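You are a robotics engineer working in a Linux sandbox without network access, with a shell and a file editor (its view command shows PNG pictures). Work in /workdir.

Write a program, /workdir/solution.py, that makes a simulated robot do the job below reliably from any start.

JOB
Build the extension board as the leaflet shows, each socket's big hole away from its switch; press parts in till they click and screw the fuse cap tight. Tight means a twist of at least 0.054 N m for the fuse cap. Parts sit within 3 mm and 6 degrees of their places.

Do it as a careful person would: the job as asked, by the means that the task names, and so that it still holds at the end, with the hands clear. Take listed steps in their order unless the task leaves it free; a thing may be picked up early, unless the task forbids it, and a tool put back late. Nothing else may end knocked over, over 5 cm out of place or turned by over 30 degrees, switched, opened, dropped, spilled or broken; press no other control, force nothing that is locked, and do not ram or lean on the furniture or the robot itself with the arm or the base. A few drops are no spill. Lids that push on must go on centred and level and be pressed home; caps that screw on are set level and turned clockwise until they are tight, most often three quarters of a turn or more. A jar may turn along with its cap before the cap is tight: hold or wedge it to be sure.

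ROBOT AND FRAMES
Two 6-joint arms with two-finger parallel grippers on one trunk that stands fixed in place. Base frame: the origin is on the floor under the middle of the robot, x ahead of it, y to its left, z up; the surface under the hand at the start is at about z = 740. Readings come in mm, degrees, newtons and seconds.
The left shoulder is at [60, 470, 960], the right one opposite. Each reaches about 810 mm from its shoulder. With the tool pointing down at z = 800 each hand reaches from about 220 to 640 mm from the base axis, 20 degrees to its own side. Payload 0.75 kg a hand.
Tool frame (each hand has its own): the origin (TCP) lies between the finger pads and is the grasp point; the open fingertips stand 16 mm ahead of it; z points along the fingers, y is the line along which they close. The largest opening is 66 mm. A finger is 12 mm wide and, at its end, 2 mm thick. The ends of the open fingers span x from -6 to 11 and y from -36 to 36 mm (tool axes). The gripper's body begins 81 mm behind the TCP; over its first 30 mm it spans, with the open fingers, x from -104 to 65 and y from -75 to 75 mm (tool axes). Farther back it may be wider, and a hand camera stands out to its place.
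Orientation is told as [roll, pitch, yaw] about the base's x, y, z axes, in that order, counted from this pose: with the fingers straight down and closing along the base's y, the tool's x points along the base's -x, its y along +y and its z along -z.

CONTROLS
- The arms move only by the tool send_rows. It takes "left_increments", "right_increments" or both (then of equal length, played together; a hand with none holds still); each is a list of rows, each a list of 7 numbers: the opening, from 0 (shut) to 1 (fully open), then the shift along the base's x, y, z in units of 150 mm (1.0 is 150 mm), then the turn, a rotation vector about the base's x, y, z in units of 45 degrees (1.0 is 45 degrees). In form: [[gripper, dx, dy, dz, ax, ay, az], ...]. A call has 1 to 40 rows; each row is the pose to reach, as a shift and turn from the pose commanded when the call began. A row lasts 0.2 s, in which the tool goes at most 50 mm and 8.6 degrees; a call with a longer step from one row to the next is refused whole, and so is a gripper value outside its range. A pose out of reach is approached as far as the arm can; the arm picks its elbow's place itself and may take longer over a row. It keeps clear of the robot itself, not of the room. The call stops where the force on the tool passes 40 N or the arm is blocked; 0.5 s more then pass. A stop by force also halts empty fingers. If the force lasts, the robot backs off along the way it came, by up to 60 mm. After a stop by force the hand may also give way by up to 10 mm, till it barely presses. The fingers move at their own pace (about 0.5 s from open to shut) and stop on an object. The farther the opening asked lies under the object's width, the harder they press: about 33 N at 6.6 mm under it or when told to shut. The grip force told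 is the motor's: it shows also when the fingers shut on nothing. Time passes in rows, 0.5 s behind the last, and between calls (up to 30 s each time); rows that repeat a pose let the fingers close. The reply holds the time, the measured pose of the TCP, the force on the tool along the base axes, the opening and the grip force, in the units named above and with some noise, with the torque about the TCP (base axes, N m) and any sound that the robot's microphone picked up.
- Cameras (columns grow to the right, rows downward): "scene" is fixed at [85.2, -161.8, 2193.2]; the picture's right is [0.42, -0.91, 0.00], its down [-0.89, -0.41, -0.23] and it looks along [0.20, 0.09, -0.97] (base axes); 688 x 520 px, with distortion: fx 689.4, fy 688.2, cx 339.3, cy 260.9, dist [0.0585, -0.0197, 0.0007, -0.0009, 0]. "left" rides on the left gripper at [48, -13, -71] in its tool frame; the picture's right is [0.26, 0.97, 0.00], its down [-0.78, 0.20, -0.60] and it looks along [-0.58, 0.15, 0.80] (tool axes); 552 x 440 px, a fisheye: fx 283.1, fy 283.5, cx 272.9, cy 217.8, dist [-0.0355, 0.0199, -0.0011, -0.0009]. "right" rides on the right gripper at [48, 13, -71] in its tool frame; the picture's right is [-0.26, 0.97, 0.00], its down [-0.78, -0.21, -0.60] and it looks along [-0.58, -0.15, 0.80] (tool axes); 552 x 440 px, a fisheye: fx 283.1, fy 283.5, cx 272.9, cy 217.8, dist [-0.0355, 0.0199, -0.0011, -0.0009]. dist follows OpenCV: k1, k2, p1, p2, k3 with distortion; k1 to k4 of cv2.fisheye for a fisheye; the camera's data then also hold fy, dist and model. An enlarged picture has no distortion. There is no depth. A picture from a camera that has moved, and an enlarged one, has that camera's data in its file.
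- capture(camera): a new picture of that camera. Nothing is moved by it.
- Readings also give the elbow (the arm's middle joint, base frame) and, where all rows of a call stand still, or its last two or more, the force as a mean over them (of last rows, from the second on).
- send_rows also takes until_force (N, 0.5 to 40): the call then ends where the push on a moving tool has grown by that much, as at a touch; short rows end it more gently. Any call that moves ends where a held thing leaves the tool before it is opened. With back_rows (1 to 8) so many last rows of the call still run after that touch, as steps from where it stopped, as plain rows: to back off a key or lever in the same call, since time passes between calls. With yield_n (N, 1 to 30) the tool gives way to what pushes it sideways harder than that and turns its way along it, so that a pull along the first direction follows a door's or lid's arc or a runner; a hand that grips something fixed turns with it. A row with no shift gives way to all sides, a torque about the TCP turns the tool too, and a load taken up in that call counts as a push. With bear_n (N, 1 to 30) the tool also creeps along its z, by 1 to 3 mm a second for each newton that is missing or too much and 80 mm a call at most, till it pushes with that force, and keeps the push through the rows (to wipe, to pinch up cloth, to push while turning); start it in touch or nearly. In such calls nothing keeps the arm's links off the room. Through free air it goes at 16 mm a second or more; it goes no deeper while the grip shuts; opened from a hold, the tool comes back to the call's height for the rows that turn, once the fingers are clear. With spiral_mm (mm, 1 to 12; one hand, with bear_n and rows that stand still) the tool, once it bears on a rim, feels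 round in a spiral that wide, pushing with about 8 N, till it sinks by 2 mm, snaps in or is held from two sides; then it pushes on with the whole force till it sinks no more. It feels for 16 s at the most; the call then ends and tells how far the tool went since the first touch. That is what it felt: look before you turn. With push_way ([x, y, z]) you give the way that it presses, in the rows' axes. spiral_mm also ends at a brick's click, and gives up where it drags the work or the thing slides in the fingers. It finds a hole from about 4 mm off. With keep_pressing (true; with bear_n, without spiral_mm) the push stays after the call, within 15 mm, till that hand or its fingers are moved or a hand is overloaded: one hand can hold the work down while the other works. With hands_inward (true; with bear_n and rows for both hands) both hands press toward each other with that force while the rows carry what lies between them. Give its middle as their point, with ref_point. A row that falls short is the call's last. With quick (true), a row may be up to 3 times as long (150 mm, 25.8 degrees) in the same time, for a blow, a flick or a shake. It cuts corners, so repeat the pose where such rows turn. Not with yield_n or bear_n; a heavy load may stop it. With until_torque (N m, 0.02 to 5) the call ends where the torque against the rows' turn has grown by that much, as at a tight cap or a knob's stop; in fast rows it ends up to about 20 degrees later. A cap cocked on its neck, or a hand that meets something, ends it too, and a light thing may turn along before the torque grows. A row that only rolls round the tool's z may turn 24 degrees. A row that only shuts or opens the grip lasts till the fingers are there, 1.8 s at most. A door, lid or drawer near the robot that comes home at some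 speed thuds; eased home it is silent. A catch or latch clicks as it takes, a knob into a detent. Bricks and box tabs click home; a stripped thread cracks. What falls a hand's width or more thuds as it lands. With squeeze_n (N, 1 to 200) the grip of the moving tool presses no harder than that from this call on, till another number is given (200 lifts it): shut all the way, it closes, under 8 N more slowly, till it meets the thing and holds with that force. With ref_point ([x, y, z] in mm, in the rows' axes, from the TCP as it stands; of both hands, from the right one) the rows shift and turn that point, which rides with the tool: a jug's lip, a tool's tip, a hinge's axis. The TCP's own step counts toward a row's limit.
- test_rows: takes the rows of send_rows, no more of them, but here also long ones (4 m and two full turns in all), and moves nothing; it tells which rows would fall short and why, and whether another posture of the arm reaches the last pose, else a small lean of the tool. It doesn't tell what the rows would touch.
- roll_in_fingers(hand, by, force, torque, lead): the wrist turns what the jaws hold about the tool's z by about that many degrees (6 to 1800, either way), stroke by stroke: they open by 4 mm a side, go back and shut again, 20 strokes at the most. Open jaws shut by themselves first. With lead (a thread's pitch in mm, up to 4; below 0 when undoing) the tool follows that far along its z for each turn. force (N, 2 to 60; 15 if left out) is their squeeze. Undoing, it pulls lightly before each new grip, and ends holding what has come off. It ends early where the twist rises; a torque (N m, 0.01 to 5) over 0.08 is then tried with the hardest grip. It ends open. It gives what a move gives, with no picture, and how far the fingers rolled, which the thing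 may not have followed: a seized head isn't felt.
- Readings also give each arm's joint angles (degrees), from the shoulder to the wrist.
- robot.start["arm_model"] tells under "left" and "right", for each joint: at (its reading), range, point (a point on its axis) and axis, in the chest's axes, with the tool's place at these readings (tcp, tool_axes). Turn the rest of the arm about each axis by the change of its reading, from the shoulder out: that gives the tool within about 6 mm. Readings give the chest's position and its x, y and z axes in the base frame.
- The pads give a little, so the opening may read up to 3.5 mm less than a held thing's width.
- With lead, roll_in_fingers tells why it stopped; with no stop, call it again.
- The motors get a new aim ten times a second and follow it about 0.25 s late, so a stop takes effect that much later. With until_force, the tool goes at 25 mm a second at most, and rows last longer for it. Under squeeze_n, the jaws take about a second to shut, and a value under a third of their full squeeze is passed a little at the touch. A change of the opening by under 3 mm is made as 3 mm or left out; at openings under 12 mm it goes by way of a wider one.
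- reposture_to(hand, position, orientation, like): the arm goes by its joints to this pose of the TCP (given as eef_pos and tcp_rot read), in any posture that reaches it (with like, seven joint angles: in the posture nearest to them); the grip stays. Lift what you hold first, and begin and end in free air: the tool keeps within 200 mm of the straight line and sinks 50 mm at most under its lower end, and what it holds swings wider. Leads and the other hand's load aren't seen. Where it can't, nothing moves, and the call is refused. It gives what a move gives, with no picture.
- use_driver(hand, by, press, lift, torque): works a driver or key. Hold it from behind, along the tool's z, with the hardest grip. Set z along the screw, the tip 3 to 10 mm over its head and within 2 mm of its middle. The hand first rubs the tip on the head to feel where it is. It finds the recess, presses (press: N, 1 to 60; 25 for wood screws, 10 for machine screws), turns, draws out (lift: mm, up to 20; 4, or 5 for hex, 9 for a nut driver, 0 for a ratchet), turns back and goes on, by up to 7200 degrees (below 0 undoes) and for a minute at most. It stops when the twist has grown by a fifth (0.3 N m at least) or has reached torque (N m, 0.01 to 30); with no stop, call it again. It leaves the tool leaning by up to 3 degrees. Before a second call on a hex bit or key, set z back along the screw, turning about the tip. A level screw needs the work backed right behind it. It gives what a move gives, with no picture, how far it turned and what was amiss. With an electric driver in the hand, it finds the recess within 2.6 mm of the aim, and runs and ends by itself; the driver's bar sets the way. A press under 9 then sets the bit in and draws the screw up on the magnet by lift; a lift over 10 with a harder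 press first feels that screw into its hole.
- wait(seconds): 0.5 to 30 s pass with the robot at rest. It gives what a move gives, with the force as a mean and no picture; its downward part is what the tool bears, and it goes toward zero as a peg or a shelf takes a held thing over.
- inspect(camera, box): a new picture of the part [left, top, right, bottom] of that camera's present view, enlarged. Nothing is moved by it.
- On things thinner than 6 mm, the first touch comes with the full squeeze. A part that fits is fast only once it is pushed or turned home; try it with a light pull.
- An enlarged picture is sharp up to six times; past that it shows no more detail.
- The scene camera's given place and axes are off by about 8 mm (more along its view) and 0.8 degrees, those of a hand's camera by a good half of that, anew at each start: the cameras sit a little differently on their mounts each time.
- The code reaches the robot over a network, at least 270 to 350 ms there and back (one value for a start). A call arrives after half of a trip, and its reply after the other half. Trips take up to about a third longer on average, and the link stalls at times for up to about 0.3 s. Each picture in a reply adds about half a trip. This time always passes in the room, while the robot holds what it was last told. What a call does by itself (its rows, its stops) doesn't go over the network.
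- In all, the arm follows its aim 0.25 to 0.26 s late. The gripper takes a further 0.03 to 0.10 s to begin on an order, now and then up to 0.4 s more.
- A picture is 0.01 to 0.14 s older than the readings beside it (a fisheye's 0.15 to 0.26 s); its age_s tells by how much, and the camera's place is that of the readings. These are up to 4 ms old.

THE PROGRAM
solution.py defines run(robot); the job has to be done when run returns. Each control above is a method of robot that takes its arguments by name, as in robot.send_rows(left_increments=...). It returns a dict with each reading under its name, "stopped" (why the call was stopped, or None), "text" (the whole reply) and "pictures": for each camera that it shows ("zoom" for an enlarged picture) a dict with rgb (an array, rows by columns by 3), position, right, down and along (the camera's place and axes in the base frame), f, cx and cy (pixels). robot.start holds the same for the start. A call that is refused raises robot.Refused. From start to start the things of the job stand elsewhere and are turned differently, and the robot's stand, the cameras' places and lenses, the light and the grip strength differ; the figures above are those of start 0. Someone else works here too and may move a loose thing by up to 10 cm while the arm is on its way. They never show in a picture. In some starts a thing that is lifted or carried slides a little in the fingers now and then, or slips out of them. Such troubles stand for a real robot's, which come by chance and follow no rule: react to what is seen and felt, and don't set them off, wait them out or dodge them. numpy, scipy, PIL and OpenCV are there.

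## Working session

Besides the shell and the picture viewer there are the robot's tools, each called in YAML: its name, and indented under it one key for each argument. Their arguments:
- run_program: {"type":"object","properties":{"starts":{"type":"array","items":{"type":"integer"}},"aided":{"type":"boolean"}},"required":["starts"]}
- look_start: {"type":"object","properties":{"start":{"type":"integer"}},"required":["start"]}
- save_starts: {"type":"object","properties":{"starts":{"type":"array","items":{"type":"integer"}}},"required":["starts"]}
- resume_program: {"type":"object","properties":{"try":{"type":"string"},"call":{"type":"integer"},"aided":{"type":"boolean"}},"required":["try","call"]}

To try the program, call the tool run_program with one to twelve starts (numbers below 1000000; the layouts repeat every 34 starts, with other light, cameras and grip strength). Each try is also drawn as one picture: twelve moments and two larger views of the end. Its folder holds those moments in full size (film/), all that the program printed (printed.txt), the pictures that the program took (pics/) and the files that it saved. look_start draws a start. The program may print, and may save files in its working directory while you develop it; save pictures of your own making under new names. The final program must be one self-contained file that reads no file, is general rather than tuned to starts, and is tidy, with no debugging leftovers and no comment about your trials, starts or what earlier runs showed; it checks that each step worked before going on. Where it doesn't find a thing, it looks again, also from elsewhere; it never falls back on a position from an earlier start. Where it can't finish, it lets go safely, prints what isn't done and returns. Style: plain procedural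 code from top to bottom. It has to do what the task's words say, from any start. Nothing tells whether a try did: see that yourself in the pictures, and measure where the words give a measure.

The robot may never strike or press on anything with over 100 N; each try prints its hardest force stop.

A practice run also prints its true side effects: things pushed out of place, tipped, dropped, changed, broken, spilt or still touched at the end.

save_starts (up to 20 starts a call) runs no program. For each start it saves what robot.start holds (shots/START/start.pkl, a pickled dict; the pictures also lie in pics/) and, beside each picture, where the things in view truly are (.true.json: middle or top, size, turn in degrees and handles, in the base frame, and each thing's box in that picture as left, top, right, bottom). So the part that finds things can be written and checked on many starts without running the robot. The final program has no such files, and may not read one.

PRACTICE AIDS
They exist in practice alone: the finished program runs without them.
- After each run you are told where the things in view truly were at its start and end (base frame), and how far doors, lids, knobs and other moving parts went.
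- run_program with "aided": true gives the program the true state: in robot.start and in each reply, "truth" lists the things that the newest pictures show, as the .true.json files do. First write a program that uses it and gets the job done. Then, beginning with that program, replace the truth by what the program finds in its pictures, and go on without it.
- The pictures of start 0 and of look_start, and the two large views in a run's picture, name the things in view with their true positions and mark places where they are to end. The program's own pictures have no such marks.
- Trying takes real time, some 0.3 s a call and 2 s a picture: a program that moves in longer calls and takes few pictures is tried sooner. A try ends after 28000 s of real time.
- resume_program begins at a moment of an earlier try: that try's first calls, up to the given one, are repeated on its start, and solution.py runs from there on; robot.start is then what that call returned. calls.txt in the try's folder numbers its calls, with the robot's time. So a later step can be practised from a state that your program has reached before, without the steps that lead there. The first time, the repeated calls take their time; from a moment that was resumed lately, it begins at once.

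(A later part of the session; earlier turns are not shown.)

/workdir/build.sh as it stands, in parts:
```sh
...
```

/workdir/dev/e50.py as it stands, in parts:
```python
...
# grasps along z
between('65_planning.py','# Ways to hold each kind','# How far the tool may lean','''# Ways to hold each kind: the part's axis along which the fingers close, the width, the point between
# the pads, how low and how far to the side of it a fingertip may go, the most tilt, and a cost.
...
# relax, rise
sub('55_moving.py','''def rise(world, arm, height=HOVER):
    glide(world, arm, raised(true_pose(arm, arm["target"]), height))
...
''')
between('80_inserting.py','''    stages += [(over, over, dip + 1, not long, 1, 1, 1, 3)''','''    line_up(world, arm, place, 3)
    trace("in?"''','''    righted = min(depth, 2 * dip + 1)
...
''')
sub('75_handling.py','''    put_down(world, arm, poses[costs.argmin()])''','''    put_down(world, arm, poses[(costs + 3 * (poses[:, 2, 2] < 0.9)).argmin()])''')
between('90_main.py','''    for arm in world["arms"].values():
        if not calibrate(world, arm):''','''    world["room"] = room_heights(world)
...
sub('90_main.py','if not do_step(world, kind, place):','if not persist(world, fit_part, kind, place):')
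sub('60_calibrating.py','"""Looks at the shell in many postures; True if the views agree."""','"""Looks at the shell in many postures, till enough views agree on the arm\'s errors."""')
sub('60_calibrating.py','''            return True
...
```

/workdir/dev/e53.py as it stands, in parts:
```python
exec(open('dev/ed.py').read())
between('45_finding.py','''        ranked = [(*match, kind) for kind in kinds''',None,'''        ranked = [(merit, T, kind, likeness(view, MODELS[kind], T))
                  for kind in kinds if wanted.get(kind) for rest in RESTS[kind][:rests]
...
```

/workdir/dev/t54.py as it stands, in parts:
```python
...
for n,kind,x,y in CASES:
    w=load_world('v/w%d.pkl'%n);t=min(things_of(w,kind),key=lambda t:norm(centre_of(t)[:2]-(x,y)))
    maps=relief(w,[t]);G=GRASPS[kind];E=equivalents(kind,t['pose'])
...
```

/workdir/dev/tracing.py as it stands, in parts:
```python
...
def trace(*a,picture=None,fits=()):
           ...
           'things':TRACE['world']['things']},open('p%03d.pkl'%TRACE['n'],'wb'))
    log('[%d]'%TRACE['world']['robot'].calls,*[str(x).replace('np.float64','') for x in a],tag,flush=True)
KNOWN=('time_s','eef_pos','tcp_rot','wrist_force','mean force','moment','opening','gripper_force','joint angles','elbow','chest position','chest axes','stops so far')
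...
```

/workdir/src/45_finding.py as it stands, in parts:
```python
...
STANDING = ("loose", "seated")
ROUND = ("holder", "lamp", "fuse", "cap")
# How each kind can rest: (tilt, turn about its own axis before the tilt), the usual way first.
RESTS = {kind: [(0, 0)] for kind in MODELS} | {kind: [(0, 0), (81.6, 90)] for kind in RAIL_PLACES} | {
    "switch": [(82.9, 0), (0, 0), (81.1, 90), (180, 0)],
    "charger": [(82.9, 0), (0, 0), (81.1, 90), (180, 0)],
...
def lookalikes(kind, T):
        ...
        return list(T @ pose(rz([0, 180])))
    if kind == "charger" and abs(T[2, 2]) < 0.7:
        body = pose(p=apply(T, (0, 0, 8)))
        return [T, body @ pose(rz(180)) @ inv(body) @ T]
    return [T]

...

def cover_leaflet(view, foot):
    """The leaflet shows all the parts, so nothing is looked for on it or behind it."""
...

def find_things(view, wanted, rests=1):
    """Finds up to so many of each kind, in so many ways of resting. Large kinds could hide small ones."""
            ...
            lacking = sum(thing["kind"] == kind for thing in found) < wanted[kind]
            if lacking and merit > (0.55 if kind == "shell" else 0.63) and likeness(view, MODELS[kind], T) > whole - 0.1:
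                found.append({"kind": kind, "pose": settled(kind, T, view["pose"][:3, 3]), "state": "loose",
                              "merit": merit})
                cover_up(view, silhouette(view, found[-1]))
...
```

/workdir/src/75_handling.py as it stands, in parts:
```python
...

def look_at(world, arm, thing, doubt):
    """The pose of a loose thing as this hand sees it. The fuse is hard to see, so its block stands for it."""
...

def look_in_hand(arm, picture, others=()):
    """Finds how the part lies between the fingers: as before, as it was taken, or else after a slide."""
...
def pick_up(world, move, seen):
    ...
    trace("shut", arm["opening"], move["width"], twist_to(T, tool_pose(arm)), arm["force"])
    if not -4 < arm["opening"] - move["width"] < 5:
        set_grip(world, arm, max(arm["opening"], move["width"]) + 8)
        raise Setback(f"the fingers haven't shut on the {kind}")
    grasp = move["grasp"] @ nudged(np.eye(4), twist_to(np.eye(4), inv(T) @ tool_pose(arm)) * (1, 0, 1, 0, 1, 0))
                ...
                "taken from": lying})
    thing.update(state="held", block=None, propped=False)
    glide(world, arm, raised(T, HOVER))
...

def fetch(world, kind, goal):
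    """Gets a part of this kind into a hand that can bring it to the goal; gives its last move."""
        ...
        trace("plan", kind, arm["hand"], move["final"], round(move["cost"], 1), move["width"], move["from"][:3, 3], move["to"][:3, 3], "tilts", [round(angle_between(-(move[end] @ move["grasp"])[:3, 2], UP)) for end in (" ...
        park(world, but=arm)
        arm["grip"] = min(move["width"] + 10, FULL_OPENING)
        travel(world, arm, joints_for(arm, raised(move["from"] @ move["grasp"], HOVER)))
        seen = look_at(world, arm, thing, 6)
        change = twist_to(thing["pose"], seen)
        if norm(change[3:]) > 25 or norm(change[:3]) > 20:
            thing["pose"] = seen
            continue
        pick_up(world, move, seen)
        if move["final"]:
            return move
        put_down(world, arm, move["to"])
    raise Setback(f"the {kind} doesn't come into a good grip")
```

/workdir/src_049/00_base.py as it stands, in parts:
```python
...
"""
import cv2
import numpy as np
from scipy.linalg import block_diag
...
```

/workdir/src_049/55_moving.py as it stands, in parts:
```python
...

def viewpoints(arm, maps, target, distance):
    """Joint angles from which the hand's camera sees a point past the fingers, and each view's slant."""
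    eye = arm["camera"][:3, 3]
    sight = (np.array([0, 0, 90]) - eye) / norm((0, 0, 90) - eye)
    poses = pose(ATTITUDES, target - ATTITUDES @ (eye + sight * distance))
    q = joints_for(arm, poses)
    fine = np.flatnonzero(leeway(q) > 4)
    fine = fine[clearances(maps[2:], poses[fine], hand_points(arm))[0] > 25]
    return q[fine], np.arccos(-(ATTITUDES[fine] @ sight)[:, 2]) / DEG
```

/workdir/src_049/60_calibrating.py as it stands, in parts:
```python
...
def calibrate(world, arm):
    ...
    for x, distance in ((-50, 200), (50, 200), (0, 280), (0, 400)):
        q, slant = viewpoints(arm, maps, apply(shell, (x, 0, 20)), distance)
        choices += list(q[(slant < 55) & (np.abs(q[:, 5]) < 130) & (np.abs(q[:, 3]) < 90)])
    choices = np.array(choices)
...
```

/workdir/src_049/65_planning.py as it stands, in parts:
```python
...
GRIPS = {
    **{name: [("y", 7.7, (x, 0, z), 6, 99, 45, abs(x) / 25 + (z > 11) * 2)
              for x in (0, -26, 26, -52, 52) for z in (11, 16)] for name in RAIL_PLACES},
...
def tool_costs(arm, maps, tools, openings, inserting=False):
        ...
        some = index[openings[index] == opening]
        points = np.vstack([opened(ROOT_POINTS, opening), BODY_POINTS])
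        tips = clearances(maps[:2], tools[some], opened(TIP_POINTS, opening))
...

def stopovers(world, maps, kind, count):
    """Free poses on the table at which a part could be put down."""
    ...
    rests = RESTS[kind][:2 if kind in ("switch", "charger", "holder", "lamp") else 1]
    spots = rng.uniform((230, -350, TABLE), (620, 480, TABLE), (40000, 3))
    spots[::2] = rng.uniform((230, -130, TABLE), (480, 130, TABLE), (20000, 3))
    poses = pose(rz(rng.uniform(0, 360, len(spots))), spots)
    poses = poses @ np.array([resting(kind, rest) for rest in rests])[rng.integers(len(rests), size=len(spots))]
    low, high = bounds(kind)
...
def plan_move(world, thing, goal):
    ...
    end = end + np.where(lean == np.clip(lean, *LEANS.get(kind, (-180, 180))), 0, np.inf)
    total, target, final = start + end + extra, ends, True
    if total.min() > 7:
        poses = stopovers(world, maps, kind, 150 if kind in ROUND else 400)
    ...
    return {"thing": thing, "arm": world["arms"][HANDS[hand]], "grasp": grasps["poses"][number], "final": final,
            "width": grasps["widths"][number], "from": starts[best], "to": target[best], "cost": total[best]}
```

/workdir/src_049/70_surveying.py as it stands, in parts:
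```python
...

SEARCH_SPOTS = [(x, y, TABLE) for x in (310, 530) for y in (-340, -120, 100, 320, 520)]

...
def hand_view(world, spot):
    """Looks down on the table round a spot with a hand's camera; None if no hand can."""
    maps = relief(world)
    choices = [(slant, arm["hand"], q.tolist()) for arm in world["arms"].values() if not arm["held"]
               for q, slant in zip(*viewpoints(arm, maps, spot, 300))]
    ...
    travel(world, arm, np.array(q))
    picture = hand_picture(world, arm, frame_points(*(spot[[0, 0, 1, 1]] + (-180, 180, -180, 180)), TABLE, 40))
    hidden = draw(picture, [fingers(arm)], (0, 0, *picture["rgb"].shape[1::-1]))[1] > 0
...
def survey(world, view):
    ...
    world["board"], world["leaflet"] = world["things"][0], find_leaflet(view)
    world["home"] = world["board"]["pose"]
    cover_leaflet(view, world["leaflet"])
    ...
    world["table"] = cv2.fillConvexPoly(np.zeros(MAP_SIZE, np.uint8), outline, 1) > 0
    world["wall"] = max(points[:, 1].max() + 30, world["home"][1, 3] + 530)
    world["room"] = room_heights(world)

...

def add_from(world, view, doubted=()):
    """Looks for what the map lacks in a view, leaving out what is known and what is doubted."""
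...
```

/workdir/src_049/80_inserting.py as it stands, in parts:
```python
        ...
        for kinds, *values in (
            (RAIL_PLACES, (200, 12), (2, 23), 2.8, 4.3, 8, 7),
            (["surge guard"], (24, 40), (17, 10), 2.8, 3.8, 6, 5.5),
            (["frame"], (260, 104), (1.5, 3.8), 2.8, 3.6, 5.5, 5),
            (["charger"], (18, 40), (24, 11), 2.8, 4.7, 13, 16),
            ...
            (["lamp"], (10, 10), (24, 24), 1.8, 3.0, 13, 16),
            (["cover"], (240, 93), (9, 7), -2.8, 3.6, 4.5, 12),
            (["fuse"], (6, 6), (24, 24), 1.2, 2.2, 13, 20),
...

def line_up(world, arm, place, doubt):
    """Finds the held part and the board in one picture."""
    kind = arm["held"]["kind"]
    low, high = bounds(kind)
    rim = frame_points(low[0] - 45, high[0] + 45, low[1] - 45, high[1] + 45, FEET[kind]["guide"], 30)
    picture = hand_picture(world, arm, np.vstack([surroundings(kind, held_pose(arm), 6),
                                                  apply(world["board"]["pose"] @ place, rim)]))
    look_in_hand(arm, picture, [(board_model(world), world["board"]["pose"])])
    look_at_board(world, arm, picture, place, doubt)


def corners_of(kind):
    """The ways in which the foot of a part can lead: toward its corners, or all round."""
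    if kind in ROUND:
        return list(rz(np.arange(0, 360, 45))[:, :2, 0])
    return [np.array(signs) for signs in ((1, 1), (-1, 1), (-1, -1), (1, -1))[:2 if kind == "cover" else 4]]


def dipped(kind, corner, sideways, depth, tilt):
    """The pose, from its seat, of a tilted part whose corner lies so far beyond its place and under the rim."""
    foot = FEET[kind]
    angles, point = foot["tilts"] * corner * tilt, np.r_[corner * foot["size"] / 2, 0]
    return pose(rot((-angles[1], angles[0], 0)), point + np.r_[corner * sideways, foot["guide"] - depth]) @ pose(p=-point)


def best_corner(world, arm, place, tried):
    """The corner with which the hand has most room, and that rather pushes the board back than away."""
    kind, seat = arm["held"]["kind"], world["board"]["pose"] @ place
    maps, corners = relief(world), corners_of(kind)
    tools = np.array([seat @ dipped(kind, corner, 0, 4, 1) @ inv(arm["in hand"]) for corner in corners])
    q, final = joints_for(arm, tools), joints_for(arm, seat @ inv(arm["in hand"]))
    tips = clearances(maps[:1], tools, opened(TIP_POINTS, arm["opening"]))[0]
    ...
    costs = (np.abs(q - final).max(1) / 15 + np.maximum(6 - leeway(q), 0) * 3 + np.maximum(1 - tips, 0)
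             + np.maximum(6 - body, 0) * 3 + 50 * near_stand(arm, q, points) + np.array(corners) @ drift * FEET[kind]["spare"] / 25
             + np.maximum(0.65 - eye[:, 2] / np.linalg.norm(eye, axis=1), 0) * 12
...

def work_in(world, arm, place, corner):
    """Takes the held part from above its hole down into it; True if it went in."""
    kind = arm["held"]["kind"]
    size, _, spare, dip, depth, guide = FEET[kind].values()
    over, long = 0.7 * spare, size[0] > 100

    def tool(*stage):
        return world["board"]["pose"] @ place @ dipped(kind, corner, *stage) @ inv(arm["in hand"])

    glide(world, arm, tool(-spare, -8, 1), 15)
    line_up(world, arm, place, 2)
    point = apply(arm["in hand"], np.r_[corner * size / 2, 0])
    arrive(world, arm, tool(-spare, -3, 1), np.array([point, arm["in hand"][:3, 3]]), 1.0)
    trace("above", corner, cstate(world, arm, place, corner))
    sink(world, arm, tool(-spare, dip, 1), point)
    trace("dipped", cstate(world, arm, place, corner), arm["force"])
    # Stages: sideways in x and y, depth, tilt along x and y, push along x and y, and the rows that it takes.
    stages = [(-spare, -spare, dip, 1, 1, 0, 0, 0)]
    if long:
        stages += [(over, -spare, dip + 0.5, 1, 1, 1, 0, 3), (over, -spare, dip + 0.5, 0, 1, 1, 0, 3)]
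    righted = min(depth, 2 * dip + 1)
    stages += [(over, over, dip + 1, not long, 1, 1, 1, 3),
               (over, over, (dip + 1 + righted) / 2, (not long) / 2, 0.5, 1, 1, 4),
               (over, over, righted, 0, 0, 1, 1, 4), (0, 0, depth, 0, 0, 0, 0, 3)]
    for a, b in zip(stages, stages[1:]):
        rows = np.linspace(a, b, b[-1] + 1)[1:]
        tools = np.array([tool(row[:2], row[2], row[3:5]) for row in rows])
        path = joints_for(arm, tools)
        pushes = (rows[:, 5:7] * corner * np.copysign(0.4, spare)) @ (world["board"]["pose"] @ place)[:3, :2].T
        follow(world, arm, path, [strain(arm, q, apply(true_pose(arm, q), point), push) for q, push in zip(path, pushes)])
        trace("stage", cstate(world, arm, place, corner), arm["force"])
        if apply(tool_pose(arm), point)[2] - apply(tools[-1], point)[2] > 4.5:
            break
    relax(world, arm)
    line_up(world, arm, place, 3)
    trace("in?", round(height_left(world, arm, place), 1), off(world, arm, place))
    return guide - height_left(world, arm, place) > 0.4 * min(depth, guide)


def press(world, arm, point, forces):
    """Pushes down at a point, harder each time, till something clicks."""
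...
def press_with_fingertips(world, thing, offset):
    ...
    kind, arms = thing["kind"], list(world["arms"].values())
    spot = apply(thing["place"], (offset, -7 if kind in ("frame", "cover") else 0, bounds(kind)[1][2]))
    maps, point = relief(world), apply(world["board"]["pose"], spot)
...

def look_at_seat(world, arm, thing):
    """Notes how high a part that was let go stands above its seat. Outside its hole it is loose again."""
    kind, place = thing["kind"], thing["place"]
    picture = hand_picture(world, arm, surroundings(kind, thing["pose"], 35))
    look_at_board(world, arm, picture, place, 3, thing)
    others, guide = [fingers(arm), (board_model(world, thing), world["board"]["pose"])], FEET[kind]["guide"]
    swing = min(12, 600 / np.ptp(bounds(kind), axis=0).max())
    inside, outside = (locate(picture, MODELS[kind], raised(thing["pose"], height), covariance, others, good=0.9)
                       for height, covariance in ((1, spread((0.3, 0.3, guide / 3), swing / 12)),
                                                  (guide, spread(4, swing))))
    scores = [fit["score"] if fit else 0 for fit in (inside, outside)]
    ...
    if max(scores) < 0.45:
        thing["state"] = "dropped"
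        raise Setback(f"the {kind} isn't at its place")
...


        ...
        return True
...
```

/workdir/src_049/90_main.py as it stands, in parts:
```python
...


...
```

View /workdir/v/a.png

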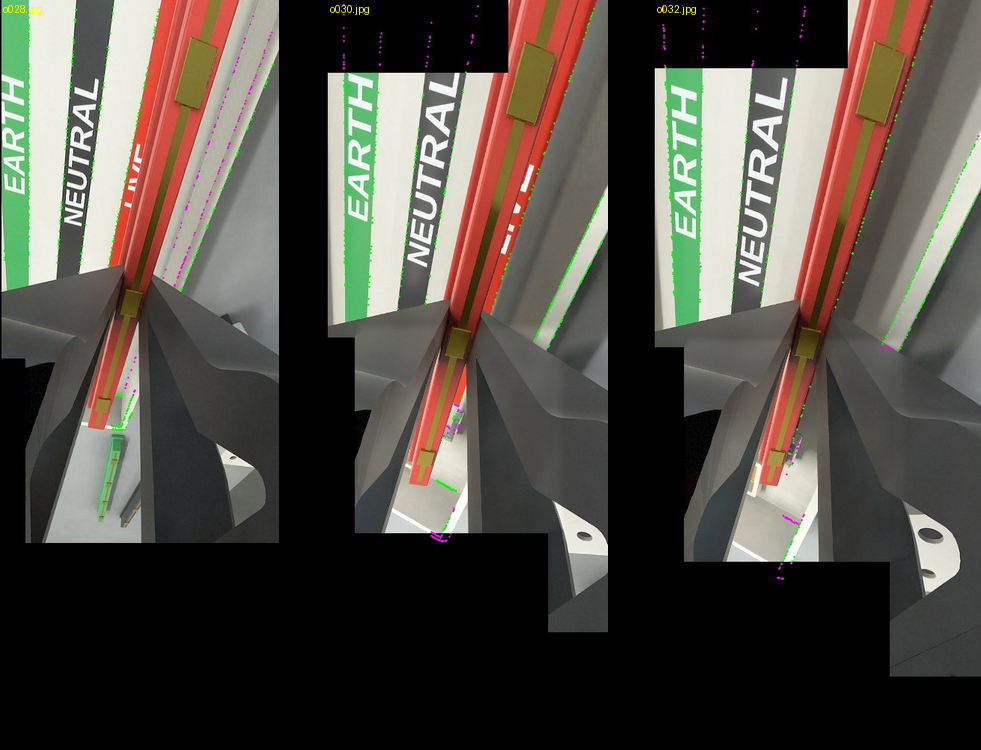

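```bash
cd /workdir && python3 - <<'E'
exec(open('dev/ed.py').read())
# ---- finding
sub('45_finding.py','''    if kind == "charger" and abs(T[2, 2]) < 0.7:
        body = pose(p=apply(T, (0, 0, 8)))
        return [T, body @ pose(rz(180)) @ inv(body) @ T]
''','''    if kind in ("charger", "switch") and abs(T[2, 2]) < 0.7:
        pivot = pose(p=apply(T, (0, 0, 8 if kind == "charger" else 22)))
        return [T, pivot @ pose(rz(180)) @ inv(pivot) @ T]
''')
between('45_finding.py','def cover_leaflet(','def find_things(','''def fence_off(world, view):
    """Nothing is looked for at the wall, nor on or behind the leaflet, which shows all the parts."""
    side = LEAFLET_WIDTH / 2
    leaflet = apply(world["leaflet"], [(x, y, z) for x, z in ((5, 0), (400, 0), (75, 140)) for y in (-side, side)])
    wall = box_corners((0, world["wall"] - 20, TABLE), (1000, world["wall"] + 500, TABLE))
    for outline in (leaflet, wall):
        cv2.fillConvexPoly(view["on table"], cv2.convexHull(np.rint(project(view, outline)[0]).astype(np.int32)), 0)


''')
sub('45_finding.py','''merit > (0.55 if kind == "shell" else 0.63) and''','''merit > (0.55 if kind == "shell" else 0.6) and''')
sub('45_finding.py','''                              "merit": merit})''','''                              "doubted": merit < 0.8, "merit": merit})''')
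sub('45_finding.py','''ROUND = ("holder", "lamp", "fuse", "cap")
''','''ROUND = ("holder", "lamp", "fuse", "cap")
PLATES = ("frame", "cover")
LONG = (*RAIL_PLACES, *PLATES)
''')
# ---- moving
between('55_moving.py','def viewpoints(',None,'''def viewpoints(arm, maps, target, distance):
    """Joint angles from which the hand's camera sees a point past the fingers, and each one's line of sight."""
    eye = arm["camera"][:3, 3]
    sight = (np.array([0, 0, 90]) - eye) / norm((0, 0, 90) - eye)
    poses = pose(ATTITUDES, target - ATTITUDES @ (eye + sight * distance))
    q = joints_for(arm, poses)
    fine = np.flatnonzero(leeway(q) > 4)
    fine = fine[clearances(maps[2:], poses[fine], hand_points(arm))[0] > 25]
    return q[fine], ATTITUDES[fine] @ sight


def share_in_sight(arm, tools, points):
    """For each pose of the tool, the share of these points that neither fingers nor held part hide from its camera."""
    lens = {"f": 100, "centre": np.array([130, 90]), "pose": arm["camera"]}
    hiding = [(solid(finger_faces(arm["opening"])), np.eye(4))]
    hiding += [(MODELS[arm["held"]["kind"]], arm["in hand"])] if arm["held"] else []
    free = np.pad(draw(lens, hiding, (0, 0, 260, 180))[1] == 0, 1)
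    pixels = np.clip(project(lens, apply(inv(tools), points))[0] + 1, 0, (261, 181)).astype(int)
    return free[pixels[..., 1], pixels[..., 0]].mean(1)


def bring_camera(world, points, distance, sights=(-UP,)):
    """Brings an empty hand to where it sees these points, about along one of these lines; None if none can."""
    maps, choices = relief(world), []
    for arm in [arm for arm in world["arms"].values() if not arm["held"]]:
        for far in (distance, distance + 70):
            q, lines = viewpoints(arm, maps, np.mean(points, 0), far)
            costs = np.arccos(np.minimum((lines @ np.transpose(sights)).max(1), 1)) / DEG + (far - distance) / 4
            costs += 12 * is_parked(arm) - 60 * share_in_sight(arm, true_pose(arm, q), points)
            choices += [(costs.min(), arm, q[costs.argmin()])] if len(q) else []
    if not choices:
        return None
    _, arm, q = min(choices, key=lambda choice: choice[0])
    park(world, but=arm)
    travel(world, arm, q)
    return arm
''')
sub('60_calibrating.py','''        q, slant = viewpoints(arm, maps, apply(shell, (x, 0, 20)), distance)
        choices += list(q[(slant < 55) & ''','''        q, lines = viewpoints(arm, maps, apply(shell, (x, 0, 20)), distance)
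        choices += list(q[(lines[:, 2] < -np.cos(55 * DEG)) & ''')
# ---- planning
sub('65_planning.py','''(x, 0, z), 6, 99, 45,''','''(x, 0, z), 5, 99, 45,''')
between('65_planning.py','def stopovers(','    spots = rng.uniform','''def stopovers(world, maps, kind, count, rests=None):
    """Free poses on the table at which a part could be put down, in its usual ways of resting or in these."""
    rng = np.random.default_rng(world["moves"])
    usual = RESTS[kind][:2 if kind in ("switch", "charger", "holder", "lamp") else 1]
    rests = np.array(rests or [resting(kind, rest) for rest in usual])
''')
sub('65_planning.py','''poses @ np.array([resting(kind, rest) for rest in rests])[rng''','''poses @ rests[rng''')
sub('65_planning.py','''            "width": grasps["widths"][number], "from": starts[best], "to": target[best], "cost": total[best]}
''','''            "width": grasps["widths"][number], "spare": 5, "from": starts[best], "to": target[best],
            "cost": total[best]}


def plan_haul(world, thing):
    """A move that only brings a part nearer, so that the fingers may take it askew; None if there is none."""
    kind, T, maps = thing["kind"], thing["pose"], relief(world, [thing])
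    square = (equivalents(kind, T)[:, None] @ GRASPS[kind]["poses"]).reshape(-1, 4, 4)
    widths, pads = np.resize(GRASPS[kind]["widths"], len(square)), pose(p=apply(square, [(2, 0, 9)])[:, 0])
    moves = []
    for roll, spare in itertools.product(range(-30, 31, 10), (4, 2.5)):
        turned = Rotation.from_rotvec(np.cross(square[:, :3, 1], UP) * roll * DEG).as_matrix()
        tools, openings = pads @ pose(turned) @ inv(pads) @ square, widths + 2 * spare
        lowest = apply(tools, TIP_POINTS)[..., 2].min(1) - np.abs(tools[:, 2, 1]) * openings / 2
        tools = raised(tools, np.clip(TABLE + 1.5 - lowest, 0, 2.7 if kind in ROUND else 4))
        for arm in world["arms"].values():
            costs = tool_costs(arm, maps, tools, np.minimum(openings, FULL_OPENING)) + abs(roll) / 8 - spare
            costs += np.resize(GRASPS[kind]["costs"], len(square)) / 2
            best = costs.argmin()
            moves.append({"thing": thing, "arm": arm, "grasp": inv(T) @ tools[best], "final": False,
                          "width": widths[best], "spare": spare, "from": T, "cost": costs[best]})
    move = min(moves, key=lambda move: move["cost"])
    if not np.isfinite(move["cost"]):
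        return None
    maps = relief(finished(world), [thing])
    spots = stopovers(world, maps, kind, 300, [shifted(T, -np.r_[centre_of(thing)[:2], TABLE])])
    if not len(spots):
        return None
    costs = tool_costs(move["arm"], maps, spots @ move["grasp"], np.full(len(spots), move["width"] + 16))
    costs += options(world, maps, kind, spots, 5)[0].min(1)
    return {**move, "to": spots[costs.argmin()]} if np.isfinite(costs.min()) else None


def finished(world, before="fuse"):
    """The world with the board built up to the parts of one kind."""
    last = max(number for number, (kind, _) in enumerate(STEPS) if kind == before)
    built = [{"kind": kind, "pose": world["board"]["pose"] @ place, "state": "seated"} for kind, place in STEPS[:last]]
    return {**world, "things": world["things"] + built}
''')
sub('00_base.py','import cv2\n','import itertools\n\nimport cv2\n')
# ---- surveying
between('70_surveying.py','''    maps = relief(world)
    choices = [(slant''','''    picture = hand_picture(world, arm, frame_points''','''    arm = bring_camera(world, spot + frame_points(-110, 110, -110, 110, 0, 40), 300)
    if arm is None:
        return None
''')
between('70_surveying.py','''    world["home"] = world''','''    points = np.vstack''','''    world["home"], world["wall"] = world["board"]["pose"], world["board"]["pose"][1, 3] + WALL
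    fence_off(world, view)
    world["things"] += find_things(view, missing(world))
''')
sub('70_surveying.py','''    world["wall"] = max(points[:, 1].max() + 30, world["home"][1, 3] + 530)
''','')
sub('70_surveying.py','''SEARCH_SPOTS =''','''WALL = 530
SEARCH_SPOTS =''')
between('70_surveying.py','def add_from(',None,'''def is_there(world, thing):
    """True if a close look from above shows the thing. The map then has it as it is seen."""
    outline = surroundings(thing["kind"], thing["pose"], 0)
    arm = bring_camera(world, outline, 160 + np.ptp(outline, axis=0).max() / 3)
    seen = arm and look_at(world, arm, thing)
    if seen is not None:
        thing.update(pose=seen, doubted=False, proven=thing["state"] == "gone", state="loose")
    return seen is not None


def add_from(world, view):
    """Looks for what the map lacks in a view."""
    fence_off(world, view)
    for thing in world["things"]:
        if thing["state"] in STANDING:
            cover_up(view, silhouette(view, thing))
    for _ in range(4):
        found = find_things(view, missing(world), None)
        if not found:
            return
        trace("found", missing(world), [(t["kind"], t["pose"][:2, 3].round(), round(t["merit"], 2)) for t in found], picture=view)
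        world["things"] += [thing for thing in found if is_there(world, thing)]


def remap(world):
    """Brings the map up to date: with the scene camera, then with the hands' cameras."""
    park(world)
    view = scene_view(world)
    find_board(world, view)
    world["things"] = [thing for thing in world["things"] if thing["state"] != "loose" or not thing.get("block")]
    for thing in world["things"]:
        if thing["state"] == "gone" or thing["state"] == "loose" and thing is not world["board"] and (
                thing["doubted"] or likeness(view, MODELS[thing["kind"]], thing["pose"]) < 0.6):
            if not is_there(world, thing):
                thing["state"] = "gone"
    lost = [(*centre_of(thing)[:2], TABLE) for thing in world["things"] if thing["state"] in ("dropped", "gone")]
    add_from(world, view)
    for spot in lost + SEARCH_SPOTS:
        if missing(world) and (view := hand_view(world, np.array(spot, float))):
            add_from(world, view)
    world["things"] = [thing for thing in world["things"] if thing["state"] in (*STANDING, "held")]
    if not things_of(world, "fuse", (*STANDING, "held")):
        world["things"] += [{"kind": "fuse", "pose": block["pose"] @ FUSE_IN_BLOCK, "state": "loose", "block": block}
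                            for block in things_of(world, "block")]


''')
# ---- handling
between('75_handling.py','def look_at(','def look_in_hand(','''def look_at(world, arm, thing):
    """The pose of a loose thing as this hand sees it, or None. The fuse's block stands for the fuse."""
    if thing.get("block"):
        seen = look_at(world, arm, thing["block"])
        thing["block"].update({"state": "gone"} if seen is None else {"pose": seen})
        return None if seen is None else seen @ FUSE_IN_BLOCK
    kind, T = thing["kind"], thing["pose"]
    picture = hand_picture(world, arm, surroundings(kind, T, 20))
    others = [fingers(arm), *neighbours(world, thing)]
    swing = min(7, 360 / np.ptp(bounds(kind), axis=0).max())
    tilt = swing if thing.get("propped") else 0.6

    def best_fit(guesses, doubt):
        fits = [locate(picture, MODELS[kind], guess,
                       about(guess, apply(guess, middle(kind)), (doubt, doubt, 1.5), (tilt, tilt, swing)), others)
                for guess in guesses]
        return max(filter(None, fits), key=lambda fit: fit["score"], default=None)

    fit = best_fit(lookalikes(kind, T), 6)
    if fit and kind in PLATES and norm(twist_to(T, fit["pose"])[:3]) > 8:
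        fit = best_fit([fit["pose"] @ at(x, 0, 0) for x in (0, -52, 52, -104, 104)], 2)
    trace("look", kind, fit and round(fit["score"], 2), fit and twist_to(T, fit["pose"]), picture=picture, fits=[fit])
    enough = 0.66 if kind in RAIL_PLACES else 0.5 if kind in ("frame", "lamp", "cap") else 0.58
    return fit["pose"] if fit and fit["score"] > enough - 0.15 * thing.get("proven", 0) else None


''')
sub('75_handling.py','''    if not -4 < arm["opening"] - move["width"] < 5:
        set_grip(world, arm, max(arm["opening"], move["width"]) + 8)
''','''    if not -4 < arm["opening"] - move["width"] < (4 if move["final"] else 7):
        set_grip(world, arm, max(arm["opening"], move["width"]) + 8)
        thing["state"] = "dropped" if thing.get("block") else "loose"
''')
sub('75_handling.py','''block=None, propped=False)''','''block=None, propped=False, proven=False)''')
between('75_handling.py','def fetch(',None,'''def reach_for(world, move):
    """Picks a part up as planned; False if it lies so differently that the move has to be planned anew."""
    arm, thing = move["arm"], move["thing"]
    trace("plan", thing["kind"], arm["hand"], move["final"], round(move["cost"], 1), move["width"], move["spare"], move["from"][:3, 3], move["to"][:3, 3], "tilts", [round(angle_between(-(move[end] @ move["grasp"])[:3, 2], UP)) for end in ("from", "to")])
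    park(world, but=arm)
    arm["grip"] = min(move["width"] + 2 * move["spare"], FULL_OPENING)
    travel(world, arm, joints_for(arm, raised(move["from"] @ move["grasp"], HOVER)))
    seen = look_at(world, arm, thing)
    if seen is None:
        thing["state"] = "loose" if thing.get("block") else "gone"
        raise Setback(f"the {thing['kind']} isn't where it was")
    change = twist_to(thing["pose"], seen)
    if norm(change[3:]) > 25 or norm(change[:3]) > 12:
        thing["pose"] = seen
        return False
    pick_up(world, move, seen)
    return True


def fetch(world, kind, goal):
    """Gets a part of this kind into a hand that can bring it to the goal; gives its last move."""
    things = things_of(world, kind)
    if not things:
        raise Setback(f"no {kind} is to be found")
    things = [thing for thing in things if thing.get("propped")] or things
    for _ in range(8):
        world["moves"] += 1
        moves = list(filter(None, (plan_move(world, thing, goal) for thing in things)))
        moves = moves or list(filter(None, (plan_haul(world, thing) for thing in things)))
        move = min(moves, key=lambda move: move["cost"], default=None)
        things = [move["thing"]] if move else things
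        for thing in things:
            thing["doubted"] = True
        if move is None:
            raise Setback(f"no hand can get at the {kind}")
        if reach_for(world, move):
            if move["final"]:
                return move
            put_down(world, move["arm"], move["to"])
    raise Setback(f"the {kind} doesn't come into a good grip")


def bring_nearer(world):
    """Moves the parts that the board would shut off as it grows."""
    for thing in [thing for thing in world["things"] if thing["kind"] in GRIPS and not thing.get("block")]:
        for _ in range(2):
            later = relief(finished(world, thing["kind"]), [thing])
            if thing["kind"] in LONG or options(world, later, thing["kind"], [thing["pose"]], 5)[0].min() < 5.5:
                break
            world["moves"] += 1
            move = plan_haul(world, thing)
            if move and reach_for(world, move):
                put_down(world, move["arm"], move["to"])


''')
# ---- inserting
sub('80_inserting.py','(2, 23), 2.8,','(2.3, 23), (4.5, 2.8),')
sub('80_inserting.py','(1.5, 3.8), 2.8,','(2, 5), 3.5,')
sub('80_inserting.py','(9, 7), -2.8,','(9, 7), -3.2,')
between('80_inserting.py','def line_up(','def corners_of(','''def line_up(world, arm, place, doubt):
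    """Finds the held part in a picture, and the board too unless there is no doubt about that."""
    kind = arm["held"]["kind"]
    low, high = bounds(kind)
    rim = frame_points(low[0] - 45, high[0] + 45, low[1] - 45, high[1] + 45, FEET[kind]["guide"], 30)
    picture = hand_picture(world, arm, np.vstack([surroundings(kind, held_pose(arm), 6),
                                                  apply(world["board"]["pose"] @ place, rim)]))
    look_in_hand(arm, picture, [(board_model(world), world["board"]["pose"])])
    if doubt:
        look_at_board(world, arm, picture, place, doubt)


def hover_over(world, arm, place):
    """Lines the held part up from above its place. A long part hides too much, so it is held aside for that."""
    kind, board = arm["held"]["kind"], world["board"]["pose"]
    above = raised(board @ place @ inv(arm["in hand"]), HOVER + release_height(kind))
    if kind in LONG:
        shifts = np.array(list(itertools.product(range(-120, 121, 40), range(-120, 121, 40), (10, 40, 70))))
        tools, rim = shifted(above, shifts), frame_points(-134, 134, -56, 56, 34, 10)
        fine = (leeway(joints_for(arm, tools)) > 3) & (clearances(relief(world)[2:], tools, hand_points(arm))[0] > 20)
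        merits = np.sqrt(share_in_sight(arm, tools, apply(board, rim[np.abs(rim[:, 0]) > 90])))
        merits += 2 * fine - np.linalg.norm(shifts, axis=1) / 800
        trace("aside", shifts[merits.argmax()], merits.max())
        travel(world, arm, joints_for(arm, tools[merits.argmax()] if fine.any() else above))
        line_up(world, arm, place, 4)
    travel(world, arm, joints_for(arm, above))
    if kind not in LONG:
        line_up(world, arm, place, 4)


''')
sub('80_inserting.py','''np.array(corners) @ drift * FEET[kind]["spare"] / 25''','''np.array(corners) @ (drift * FEET[kind]["spare"]) / 25''')
between('80_inserting.py','def work_in(','def press(','''def work_in(world, arm, place, corner):
    """Takes the held part from above its hole down into it; True if it went in."""
    kind = arm["held"]["kind"]
    size, _, spare, dip, depth, guide = FEET[kind].values()
    long, fuse = kind in LONG, 13 * (kind == "cap")

    def tool(sideways, depth, tilt):
        return world["board"]["pose"] @ place @ dipped(kind, corner, sideways * spare, depth, tilt) @ inv(arm["in hand"])

    glide(world, arm, tool(-1, -8 - fuse, 1), 15)
    if not long:
        line_up(world, arm, place, 2)
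    point = apply(arm["in hand"], np.r_[corner * size / 2, 0])
    arrive(world, arm, tool(-1, -3 - fuse, 1), np.array([point, arm["in hand"][:3, 3]]), 1.0)
    trace("above", corner, cstate(world, arm, place, corner))
    sink(world, arm, tool(-1, dip, 1), point)
    trace("dipped", cstate(world, arm, place, corner), arm["force"])
    # Stages: sideways in x and y (in spares), depth, tilt along x and y, push along x and y, and the rows that it takes.
    # The board gives way to the push, so the part keeps on moving to stay in touch with the walls.
    righted = min(depth, 2 * dip + 1)
    stages = [(-1, -1, dip, 1, 1, 0, 0, 0)]
    if long:
        stages += [(0.6, -1, dip + 0.5, 1, 1, 1, 0, 4), (0.9, -1, dip + 0.5, 0, 1, 1, 0, 4)]
    stages += [(1.0 if long else 0.7, 0.7, dip + 1, not long, 1, 1, 1, 4),
               (1.1 if long else 0.9, 1.0, (dip + 1 + righted) / 2, (not long) / 2, 0.5, 1, 1, 4),
               (1.2, 1.2, righted, 0, 0, 1, 1, 4), (0, 0, depth, 0, 0, 0, 0, 3)]
    for a, b in zip(stages, stages[1:]):
        rows = np.linspace(a, b, b[-1] + 1)[1:]
        tools = np.array([tool(row[:2], row[2], row[3:5]) for row in rows])
        path = joints_for(arm, tools)
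        pushes = (rows[:, 5:7] * corner * np.copysign(0.4, spare)) @ (world["board"]["pose"] @ place)[:3, :2].T
        follow(world, arm, path, [strain(arm, q, apply(true_pose(arm, q), point), push) for q, push in zip(path, pushes)])
        trace("stage", cstate(world, arm, place, corner), arm["force"])
        if apply(tool_pose(arm), point)[2] - apply(tools[-1], point)[2] > 4.5:
            break
    relax(world, arm)
    line_up(world, arm, place, 0 if long else 3)
    trace("in?", round(height_left(world, arm, place), 1), off(world, arm, place))
    return guide - height_left(world, arm, place) > 0.4 * min(depth, guide)


''')
between('80_inserting.py','''    park(world, but=arm)
    above = raised(world["board"]["pose"] @ place @ inv''','''    trace("TRIES"''','''    park(world, but=arm)
    while True:
        hover_over(world, arm, place)
        if not tried: checkpoint(world, "above%d" % world["step"])
        tried.append(best_corner(world, arm, place, tried))
        if work_in(world, arm, place, tried[-1]):
            break
        rise(world, arm, 8 + FEET[kind]["guide"] + 13 * (kind == "cap"))
        slide = twist_to(inv(arm["grasp"]), arm["in hand"])
        if len(tried) == 4 or norm(slide[3:]) > 10 or norm(slide[:3]) > 6:
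            raise Setback(f"the {kind} doesn't go in")
''')
between('80_inserting.py','def look_at_seat(','def is_home(','''def look_at_seat(world, arm, thing):
    """Notes how high a part that was let go stands above its seat. Outside its hole it is loose again."""
    kind, place, guide = thing["kind"], thing["place"], FEET[thing["kind"]]["guide"]
    if kind in LONG:
        sights = [world["board"]["pose"][:3, :3] @ rx(slant) @ -UP for slant in (40, -40)]
        arm = bring_camera(world, surroundings(kind, thing["pose"], 0), 230, sights) or arm
    picture = hand_picture(world, arm, surroundings(kind, thing["pose"], 35))
    look_at_board(world, arm, picture, place, 4, thing)
    others = [fingers(arm), (board_model(world, thing), world["board"]["pose"])]
    swing = min(12, 600 / np.ptp(bounds(kind), axis=0).max())
    inside, outside = (locate(picture, MODELS[kind], raised(thing["pose"], height), covariance, others, good=0.9)
                       for height, covariance in ((1, spread((0.3, 0.3, guide / 3), (1, 1, swing / 12))),
                                                  (guide, spread((5, 5, 2), swing))))
    scores = [fit["score"] if fit else 0 for fit in (inside, outside)]
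    trace("seat", kind, np.array(scores), [twist_to(np.eye(4), inv(thing["pose"]) @ fit["pose"]) for fit in (inside, outside) if fit], picture=picture, fits=[inside])
    if max(scores) < 0.45:
        thing.update(state="gone", pose=raised(thing["pose"], guide), propped=True)
        raise Setback(f"the {kind} isn't at its place")
    T = outside["pose"] if scores[1] > scores[0] + 0.1 else inside["pose"]
    thing["height"] = apply(inv(thing["pose"]) @ T, level(rectangle(*FEET[kind]["size"]), 0))[:, 2].max()
    if thing["height"] > (4 if kind in RAIL_PLACES else guide - 1):
        thing.update(state="loose", pose=T, propped=True)
        raise Setback(f"the {kind} lies outside its place")


''')
sub('80_inserting.py','''-7 if kind in ("frame", "cover") else 0''','''-7 if kind in PLATES else 0''')
sub('90_main.py','''    persist(world, search)
''','''    persist(world, remap)
    persist(world, bring_nearer)
''')
sub('90_main.py','''if FEET[kind]["size"][0] > 100 else''','''if kind in LONG else''')
sub('65_planning.py','''    total, target, final = start + end + extra, ends, True
''','''    total, target, final = start + end + extra + 20 * (kind in ROUND and thing.get("propped", 0)), ends, True
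''')
E
./build.sh dev/dbg.py && python3 dev/undef.py
cat > dev/t55.py <<'E'
exec(open('dev/vutil.py').read())
for f in sys.argv[1:]:
    w=load_world(f);out=[];t0=time.time()
    for t in w['things']:
        if t['kind'] not in GRIPS: continue
        c=options(w,relief(finished(w,t['kind']),[t]),t['kind'],[t['pose']],5)[0].min()
        if c>5.5:
            m=plan_haul(w,t)
            out.append('%s(%d,%d) %.1f -> '%(t['kind'],*centre_of(t)[:2],c)+('NONE' if m is None else '%s %.1f roll %d spare %.1f to %s;'%(m['arm']['hand'],m['cost'],np.arcsin((m['from']@m['grasp'])[2,1])/DEG,m['spare'],m['to'][:2,3].round())))
    if out: print(f,round(time.time()-t0),*out)
E
dev/par.sh dev/t55.py v/w*.pkl
```

```text
unused x in lathe
unused y in lathe
unused diameter in lathe
unused T in placed
unused seen in refine
unused world in enlarge
unused ys in enlarge
unused side in fence_off
unused rests in find_things
unused spacing in frame_points
unused spacing in finger_points
unused without in relief
unused stations in resample
unused T in sensitivity
unused maps in options
unused inserting in options
unused tools in options
unused openings in options
unused but in board_model
unused kind in things_of
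unused states in things_of
unused thing in neighbours
unused reach in neighbours
unused doubt in best_fit
unused enough in look_in_hand
unused tried in best_corner
unused maps in press_with_fingertips
unused k in log
unused k in print
never used: ['_', 'grasps_of', 'rail_faces', 'restore', 'run', 'sys', 'time']
v/w17.pkl 4 surge guard(639,53) inf -> left 0.5 roll 10 spare 4.0 to [361. 284.];
v/w3.pkl 3 lamp(623,139) inf -> NONE switch(590,82) inf -> NONE
v/w8.pkl 2 socket(589,-6) inf -> left 0.5 roll -9 spare 4.0 to [462. 354.];
v/w11.pkl 2 lamp(591,-40) inf -> NONE
v/w14.pkl 11 live rail(226,418) inf -> left -1.2 roll 9 spare 4.0 to [323.  80.];
v/w25.pkl 1 holder(183,586) inf -> NONE
```

```bash
cd /workdir && cat > dev/t56.py <<'E'
exec(open('dev/vutil.py').read())
ims=[]
for n,kind,x,y in [(3,'lamp',623,139),(3,'switch',590,82),(11,'lamp',591,-40)]:
    w=load_world('v/w%d.pkl'%n);thing=min(things_of(w,kind),key=lambda t:norm(centre_of(t)[:2]-(x,y)))
    T=thing['pose'];maps=relief(w,[thing]);c=centre_of(thing)
    square = (equivalents(kind, T)[:, None] @ GRASPS[kind]["poses"]).reshape(-1, 4, 4)
    widths, pads = np.resize(GRASPS[kind]["widths"], len(square)), pose(p=apply(square, [(2, 0, 9)])[:, 0])
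    print(n,kind,'axis heading',heading(T[:3,2]).round(),'ways',[(heading((c-S)[:2]).round(),round(norm((c-S)[:2]))) for S in SHOULDERS.values()])
    for yaw in (0,-15,15,-30,30):
      s=''
      for roll in range(-40,41,10):
        spare=3
        turned = rz(yaw)@Rotation.from_rotvec(np.cross(square[:, :3, 1], UP) * roll * DEG).as_matrix()
        tools, openings = pads @ pose(turned) @ inv(pads) @ square, widths + 2 * spare
        lowest = apply(tools, TIP_POINTS)[..., 2].min(1) - np.abs(tools[:, 2, 1]) * openings / 2
        tools = raised(tools, np.clip(TABLE + 1.5 - lowest, 0, 2.7 if kind in ROUND else 4))
        flat=[np.full(MAP_SIZE,TABLE,np.float32)]*3
        s+=' %d:%.1f/%.1f'%(roll,*[min(tool_costs(arm,m,tools,openings).min() for arm in w['arms'].values()) for m in(maps,flat)])
      print('  yaw',yaw,s.replace('inf','-'))
    h=relief(w)[0];im=np.clip((h-TABLE)*4,0,255).astype(np.uint8)[::-1,::-1];im=np.dstack([im]*3).copy()
    u,v=int(MAP_SIZE[1]-(c[1]-MAP_LOW[1])),int(MAP_SIZE[0]-(c[0]-MAP_LOW[0]));cv2.circle(im,(u,v),30,(255,0,0),1)
    ims.append(crop(im,(u-230,v-120,u+230,v+200)))
grid(ims,3,'v/a.png',1)
E
python3 dev/t56.py | sed 's/np.float64//g'
```

```text
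3 lamp axis heading -40.0 ways [((-30.0), 654), ((47.0), 830)]
  yaw 0  -40:-/- -30:-/- -20:-/1.7 -10:-/0.9 0:-/0.7 10:-/0.7 20:4.0/0.9 30:-/- 40:-/-
  yaw -15  -40:-/- -30:-/- -20:-/2.7 -10:-/0.6 0:-/0.8 10:2.9/0.7 20:2.9/0.9 30:-/- 40:-/-
  yaw 15  -40:-/- -30:-/- -20:-/1.0 -10:-/0.8 0:-/0.7 10:-/0.9 20:-/1.4 30:-/- 40:-/-
  yaw -30  -40:-/- -30:-/- -20:1.1/0.7 -10:-/0.8 0:-/1.9 10:2.3/0.8 20:0.7/0.7 30:-/- 40:-/-
  yaw 30  -40:-/- -30:-/- -20:-/0.8 -10:-/0.7 0:-/0.8 10:-/0.7 20:-/- 30:-/- 40:-/-
3 switch axis heading 22.0 ways [((-36.0), 657), ((46.0), 766)]
  yaw 0  -40:-/- -30:-/4.2 -20:1.7/0.7 -10:-/0.6 0:-/0.6 10:-/0.6 20:-/0.7 30:-/- 40:-/-
  yaw -15  -40:-/- -30:-/- -20:0.7/0.7 -10:1.2/0.6 0:4.5/1.0 10:4.0/0.6 20:1.2/0.6 30:-/- 40:-/-
  yaw 15  -40:-/- -30:3.2/1.8 -20:2.6/1.0 -10:3.8/0.7 0:-/0.6 10:-/0.7 20:3.2/1.0 30:5.0/1.9 40:-/-
  yaw -30  -40:-/- -30:-/- -20:0.7/0.7 -10:0.7/0.7 0:1.2/0.9 10:1.5/0.7 20:1.2/1.2 30:-/- 40:-/-
  yaw 30  -40:-/- -30:2.2/1.1 -20:1.7/0.8 -10:3.0/0.6 0:-/0.6 10:-/0.9 20:4.7/1.7 30:2.1/1.2 40:-/-
11 lamp axis heading 67.0 ways [((-44.0), 737), ((39.0), 684)]
  yaw 0  -40:-/- -30:-/- -20:1.7/1.7 -10:2.2/2.2 0:-/- 10:2.0/2.0 20:1.8/1.8 30:-/- 40:-/-
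  yaw -15  -40:-/- -30:-/- -20:2.0/1.9 -10:2.0/2.0 0:2.5/2.5 10:-/- 20:-/- 30:-/- 40:-/-
  yaw 15  -40:-/- -30:-/- -20:1.6/1.6 -10:-/2.5 0:-/- 10:3.5/2.5 20:1.6/1.6 30:-/- 40:-/-
  yaw -30  -40:-/- -30:-/- -20:-/- -10:-/- 0:2.4/2.4 10:2.5/2.5 20:-/- 30:-/- 40:-/-
  yaw 30  -40:-/- -30:-/- -20:2.7/2.7 -10:1.4/1.4 0:2.1/2.1 10:1.5/1.4 20:2.7/2.7 30:-/- 40:-/-
```

View /workdir/v/a.png

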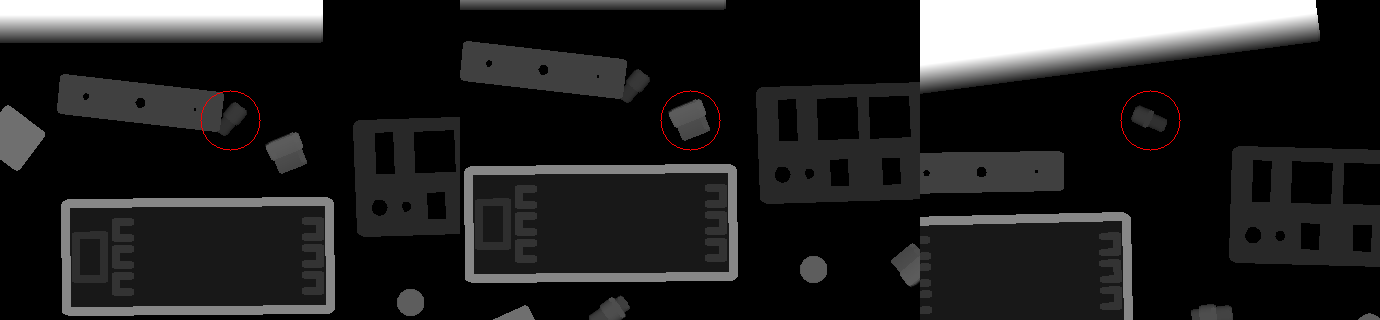

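```bash
cd /workdir && python3 - <<'E'
exec(open('dev/ed.py').read())
between('65_planning.py','''    widths, pads = np.resize(GRASPS''','''def finished(''','''    widths, extra = (np.resize(GRASPS[kind][key], len(square)) for key in ("widths", "costs"))
    tips, moves = pose(p=apply(square, [(2, 0, 14)])[:, 0]), []
    for roll, yaw, spare in itertools.product(range(-30, 31, 10), (0, -20, 20), (4.5, 3)):
        turned = rz(yaw) @ Rotation.from_rotvec(np.cross(square[:, :3, 1], UP) * roll * DEG).as_matrix()
        tools = tips @ pose(turned) @ inv(tips) @ square
        openings = np.minimum((widths + 2 * spare) / np.cos(roll * DEG) / np.cos(yaw * DEG), FULL_OPENING)
        lowest = apply(tools, TIP_POINTS)[..., 2].min(1) - np.abs(tools[:, 2, 1]) * openings / 2
        tools = raised(tools, np.clip(TABLE + 1.5 - lowest, 0, 3.5 if kind in ROUND else 5))
        for arm in world["arms"].values():
            costs = tool_costs(arm, maps, tools, openings) + extra / 2 + abs(roll) / 8 + abs(yaw) / 10 - spare
            best = costs.argmin()
            moves.append({"thing": thing, "arm": arm, "grasp": inv(T) @ tools[best], "final": False, "from": T,
                          "width": widths[best], "opening": openings[best], "cost": costs[best]})
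    move = min(moves, key=lambda move: move["cost"])
    maps = relief(finished(world), [thing])
    spots = stopovers(world, maps, kind, 300, [shifted(T, -np.r_[centre_of(thing)[:2], TABLE])])
    if not np.isfinite(move["cost"]) or not len(spots):
        return None
    costs = tool_costs(move["arm"], maps, raised(spots, 2) @ move["grasp"], np.full(len(spots), move["opening"] + 6))
    costs += options(world, maps, kind, spots, 5)[0].min(1)
    return {**move, "to": spots[costs.argmin()]} if np.isfinite(costs.min()) else None


''')
sub('65_planning.py','''"width": grasps["widths"][number], "spare": 5, "from": starts[best], "to": target[best],
            "cost": total[best]}''','''"width": grasps["widths"][number], "opening": min(grasps["widths"][number] + 10, FULL_OPENING),
            "from": starts[best], "to": target[best], "cost": total[best]}''')
sub('75_handling.py','''min(move["width"] + 2 * move["spare"], FULL_OPENING)''','''move["opening"]''')
sub('75_handling.py','''move["width"], move["spare"], move''','''move["width"], round(move["opening"]), move''')
sub('dev/t55.py',"m['spare']","m['opening']-m['width']")
E
dev/par.sh dev/t55.py v/w*.pkl; ./build.sh dev/dbg.py
```

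```text
v/w17.pkl 3 surge guard(639,53) inf -> left -0.1 roll 10 spare 9.5 to [361. 284.];
v/w3.pkl 3 lamp(623,139) inf -> left 2.5 roll -20 spare 12.0 to [317. -57.]; switch(590,82) inf -> left -0.4 roll 0 spare 11.5 to [305. -47.];
v/w8.pkl 2 socket(589,-6) inf -> right -0.3 roll 0 spare 12.4 to [325. -91.];
v/w11.pkl 2 lamp(591,-40) inf -> right -1.3 roll 9 spare 9.4 to [317. -60.];
v/w14.pkl 9 live rail(226,418) inf -> left -1.7 roll 9 spare 9.3 to [323.  80.];
v/w25.pkl 1 holder(183,586) inf -> NONE
```

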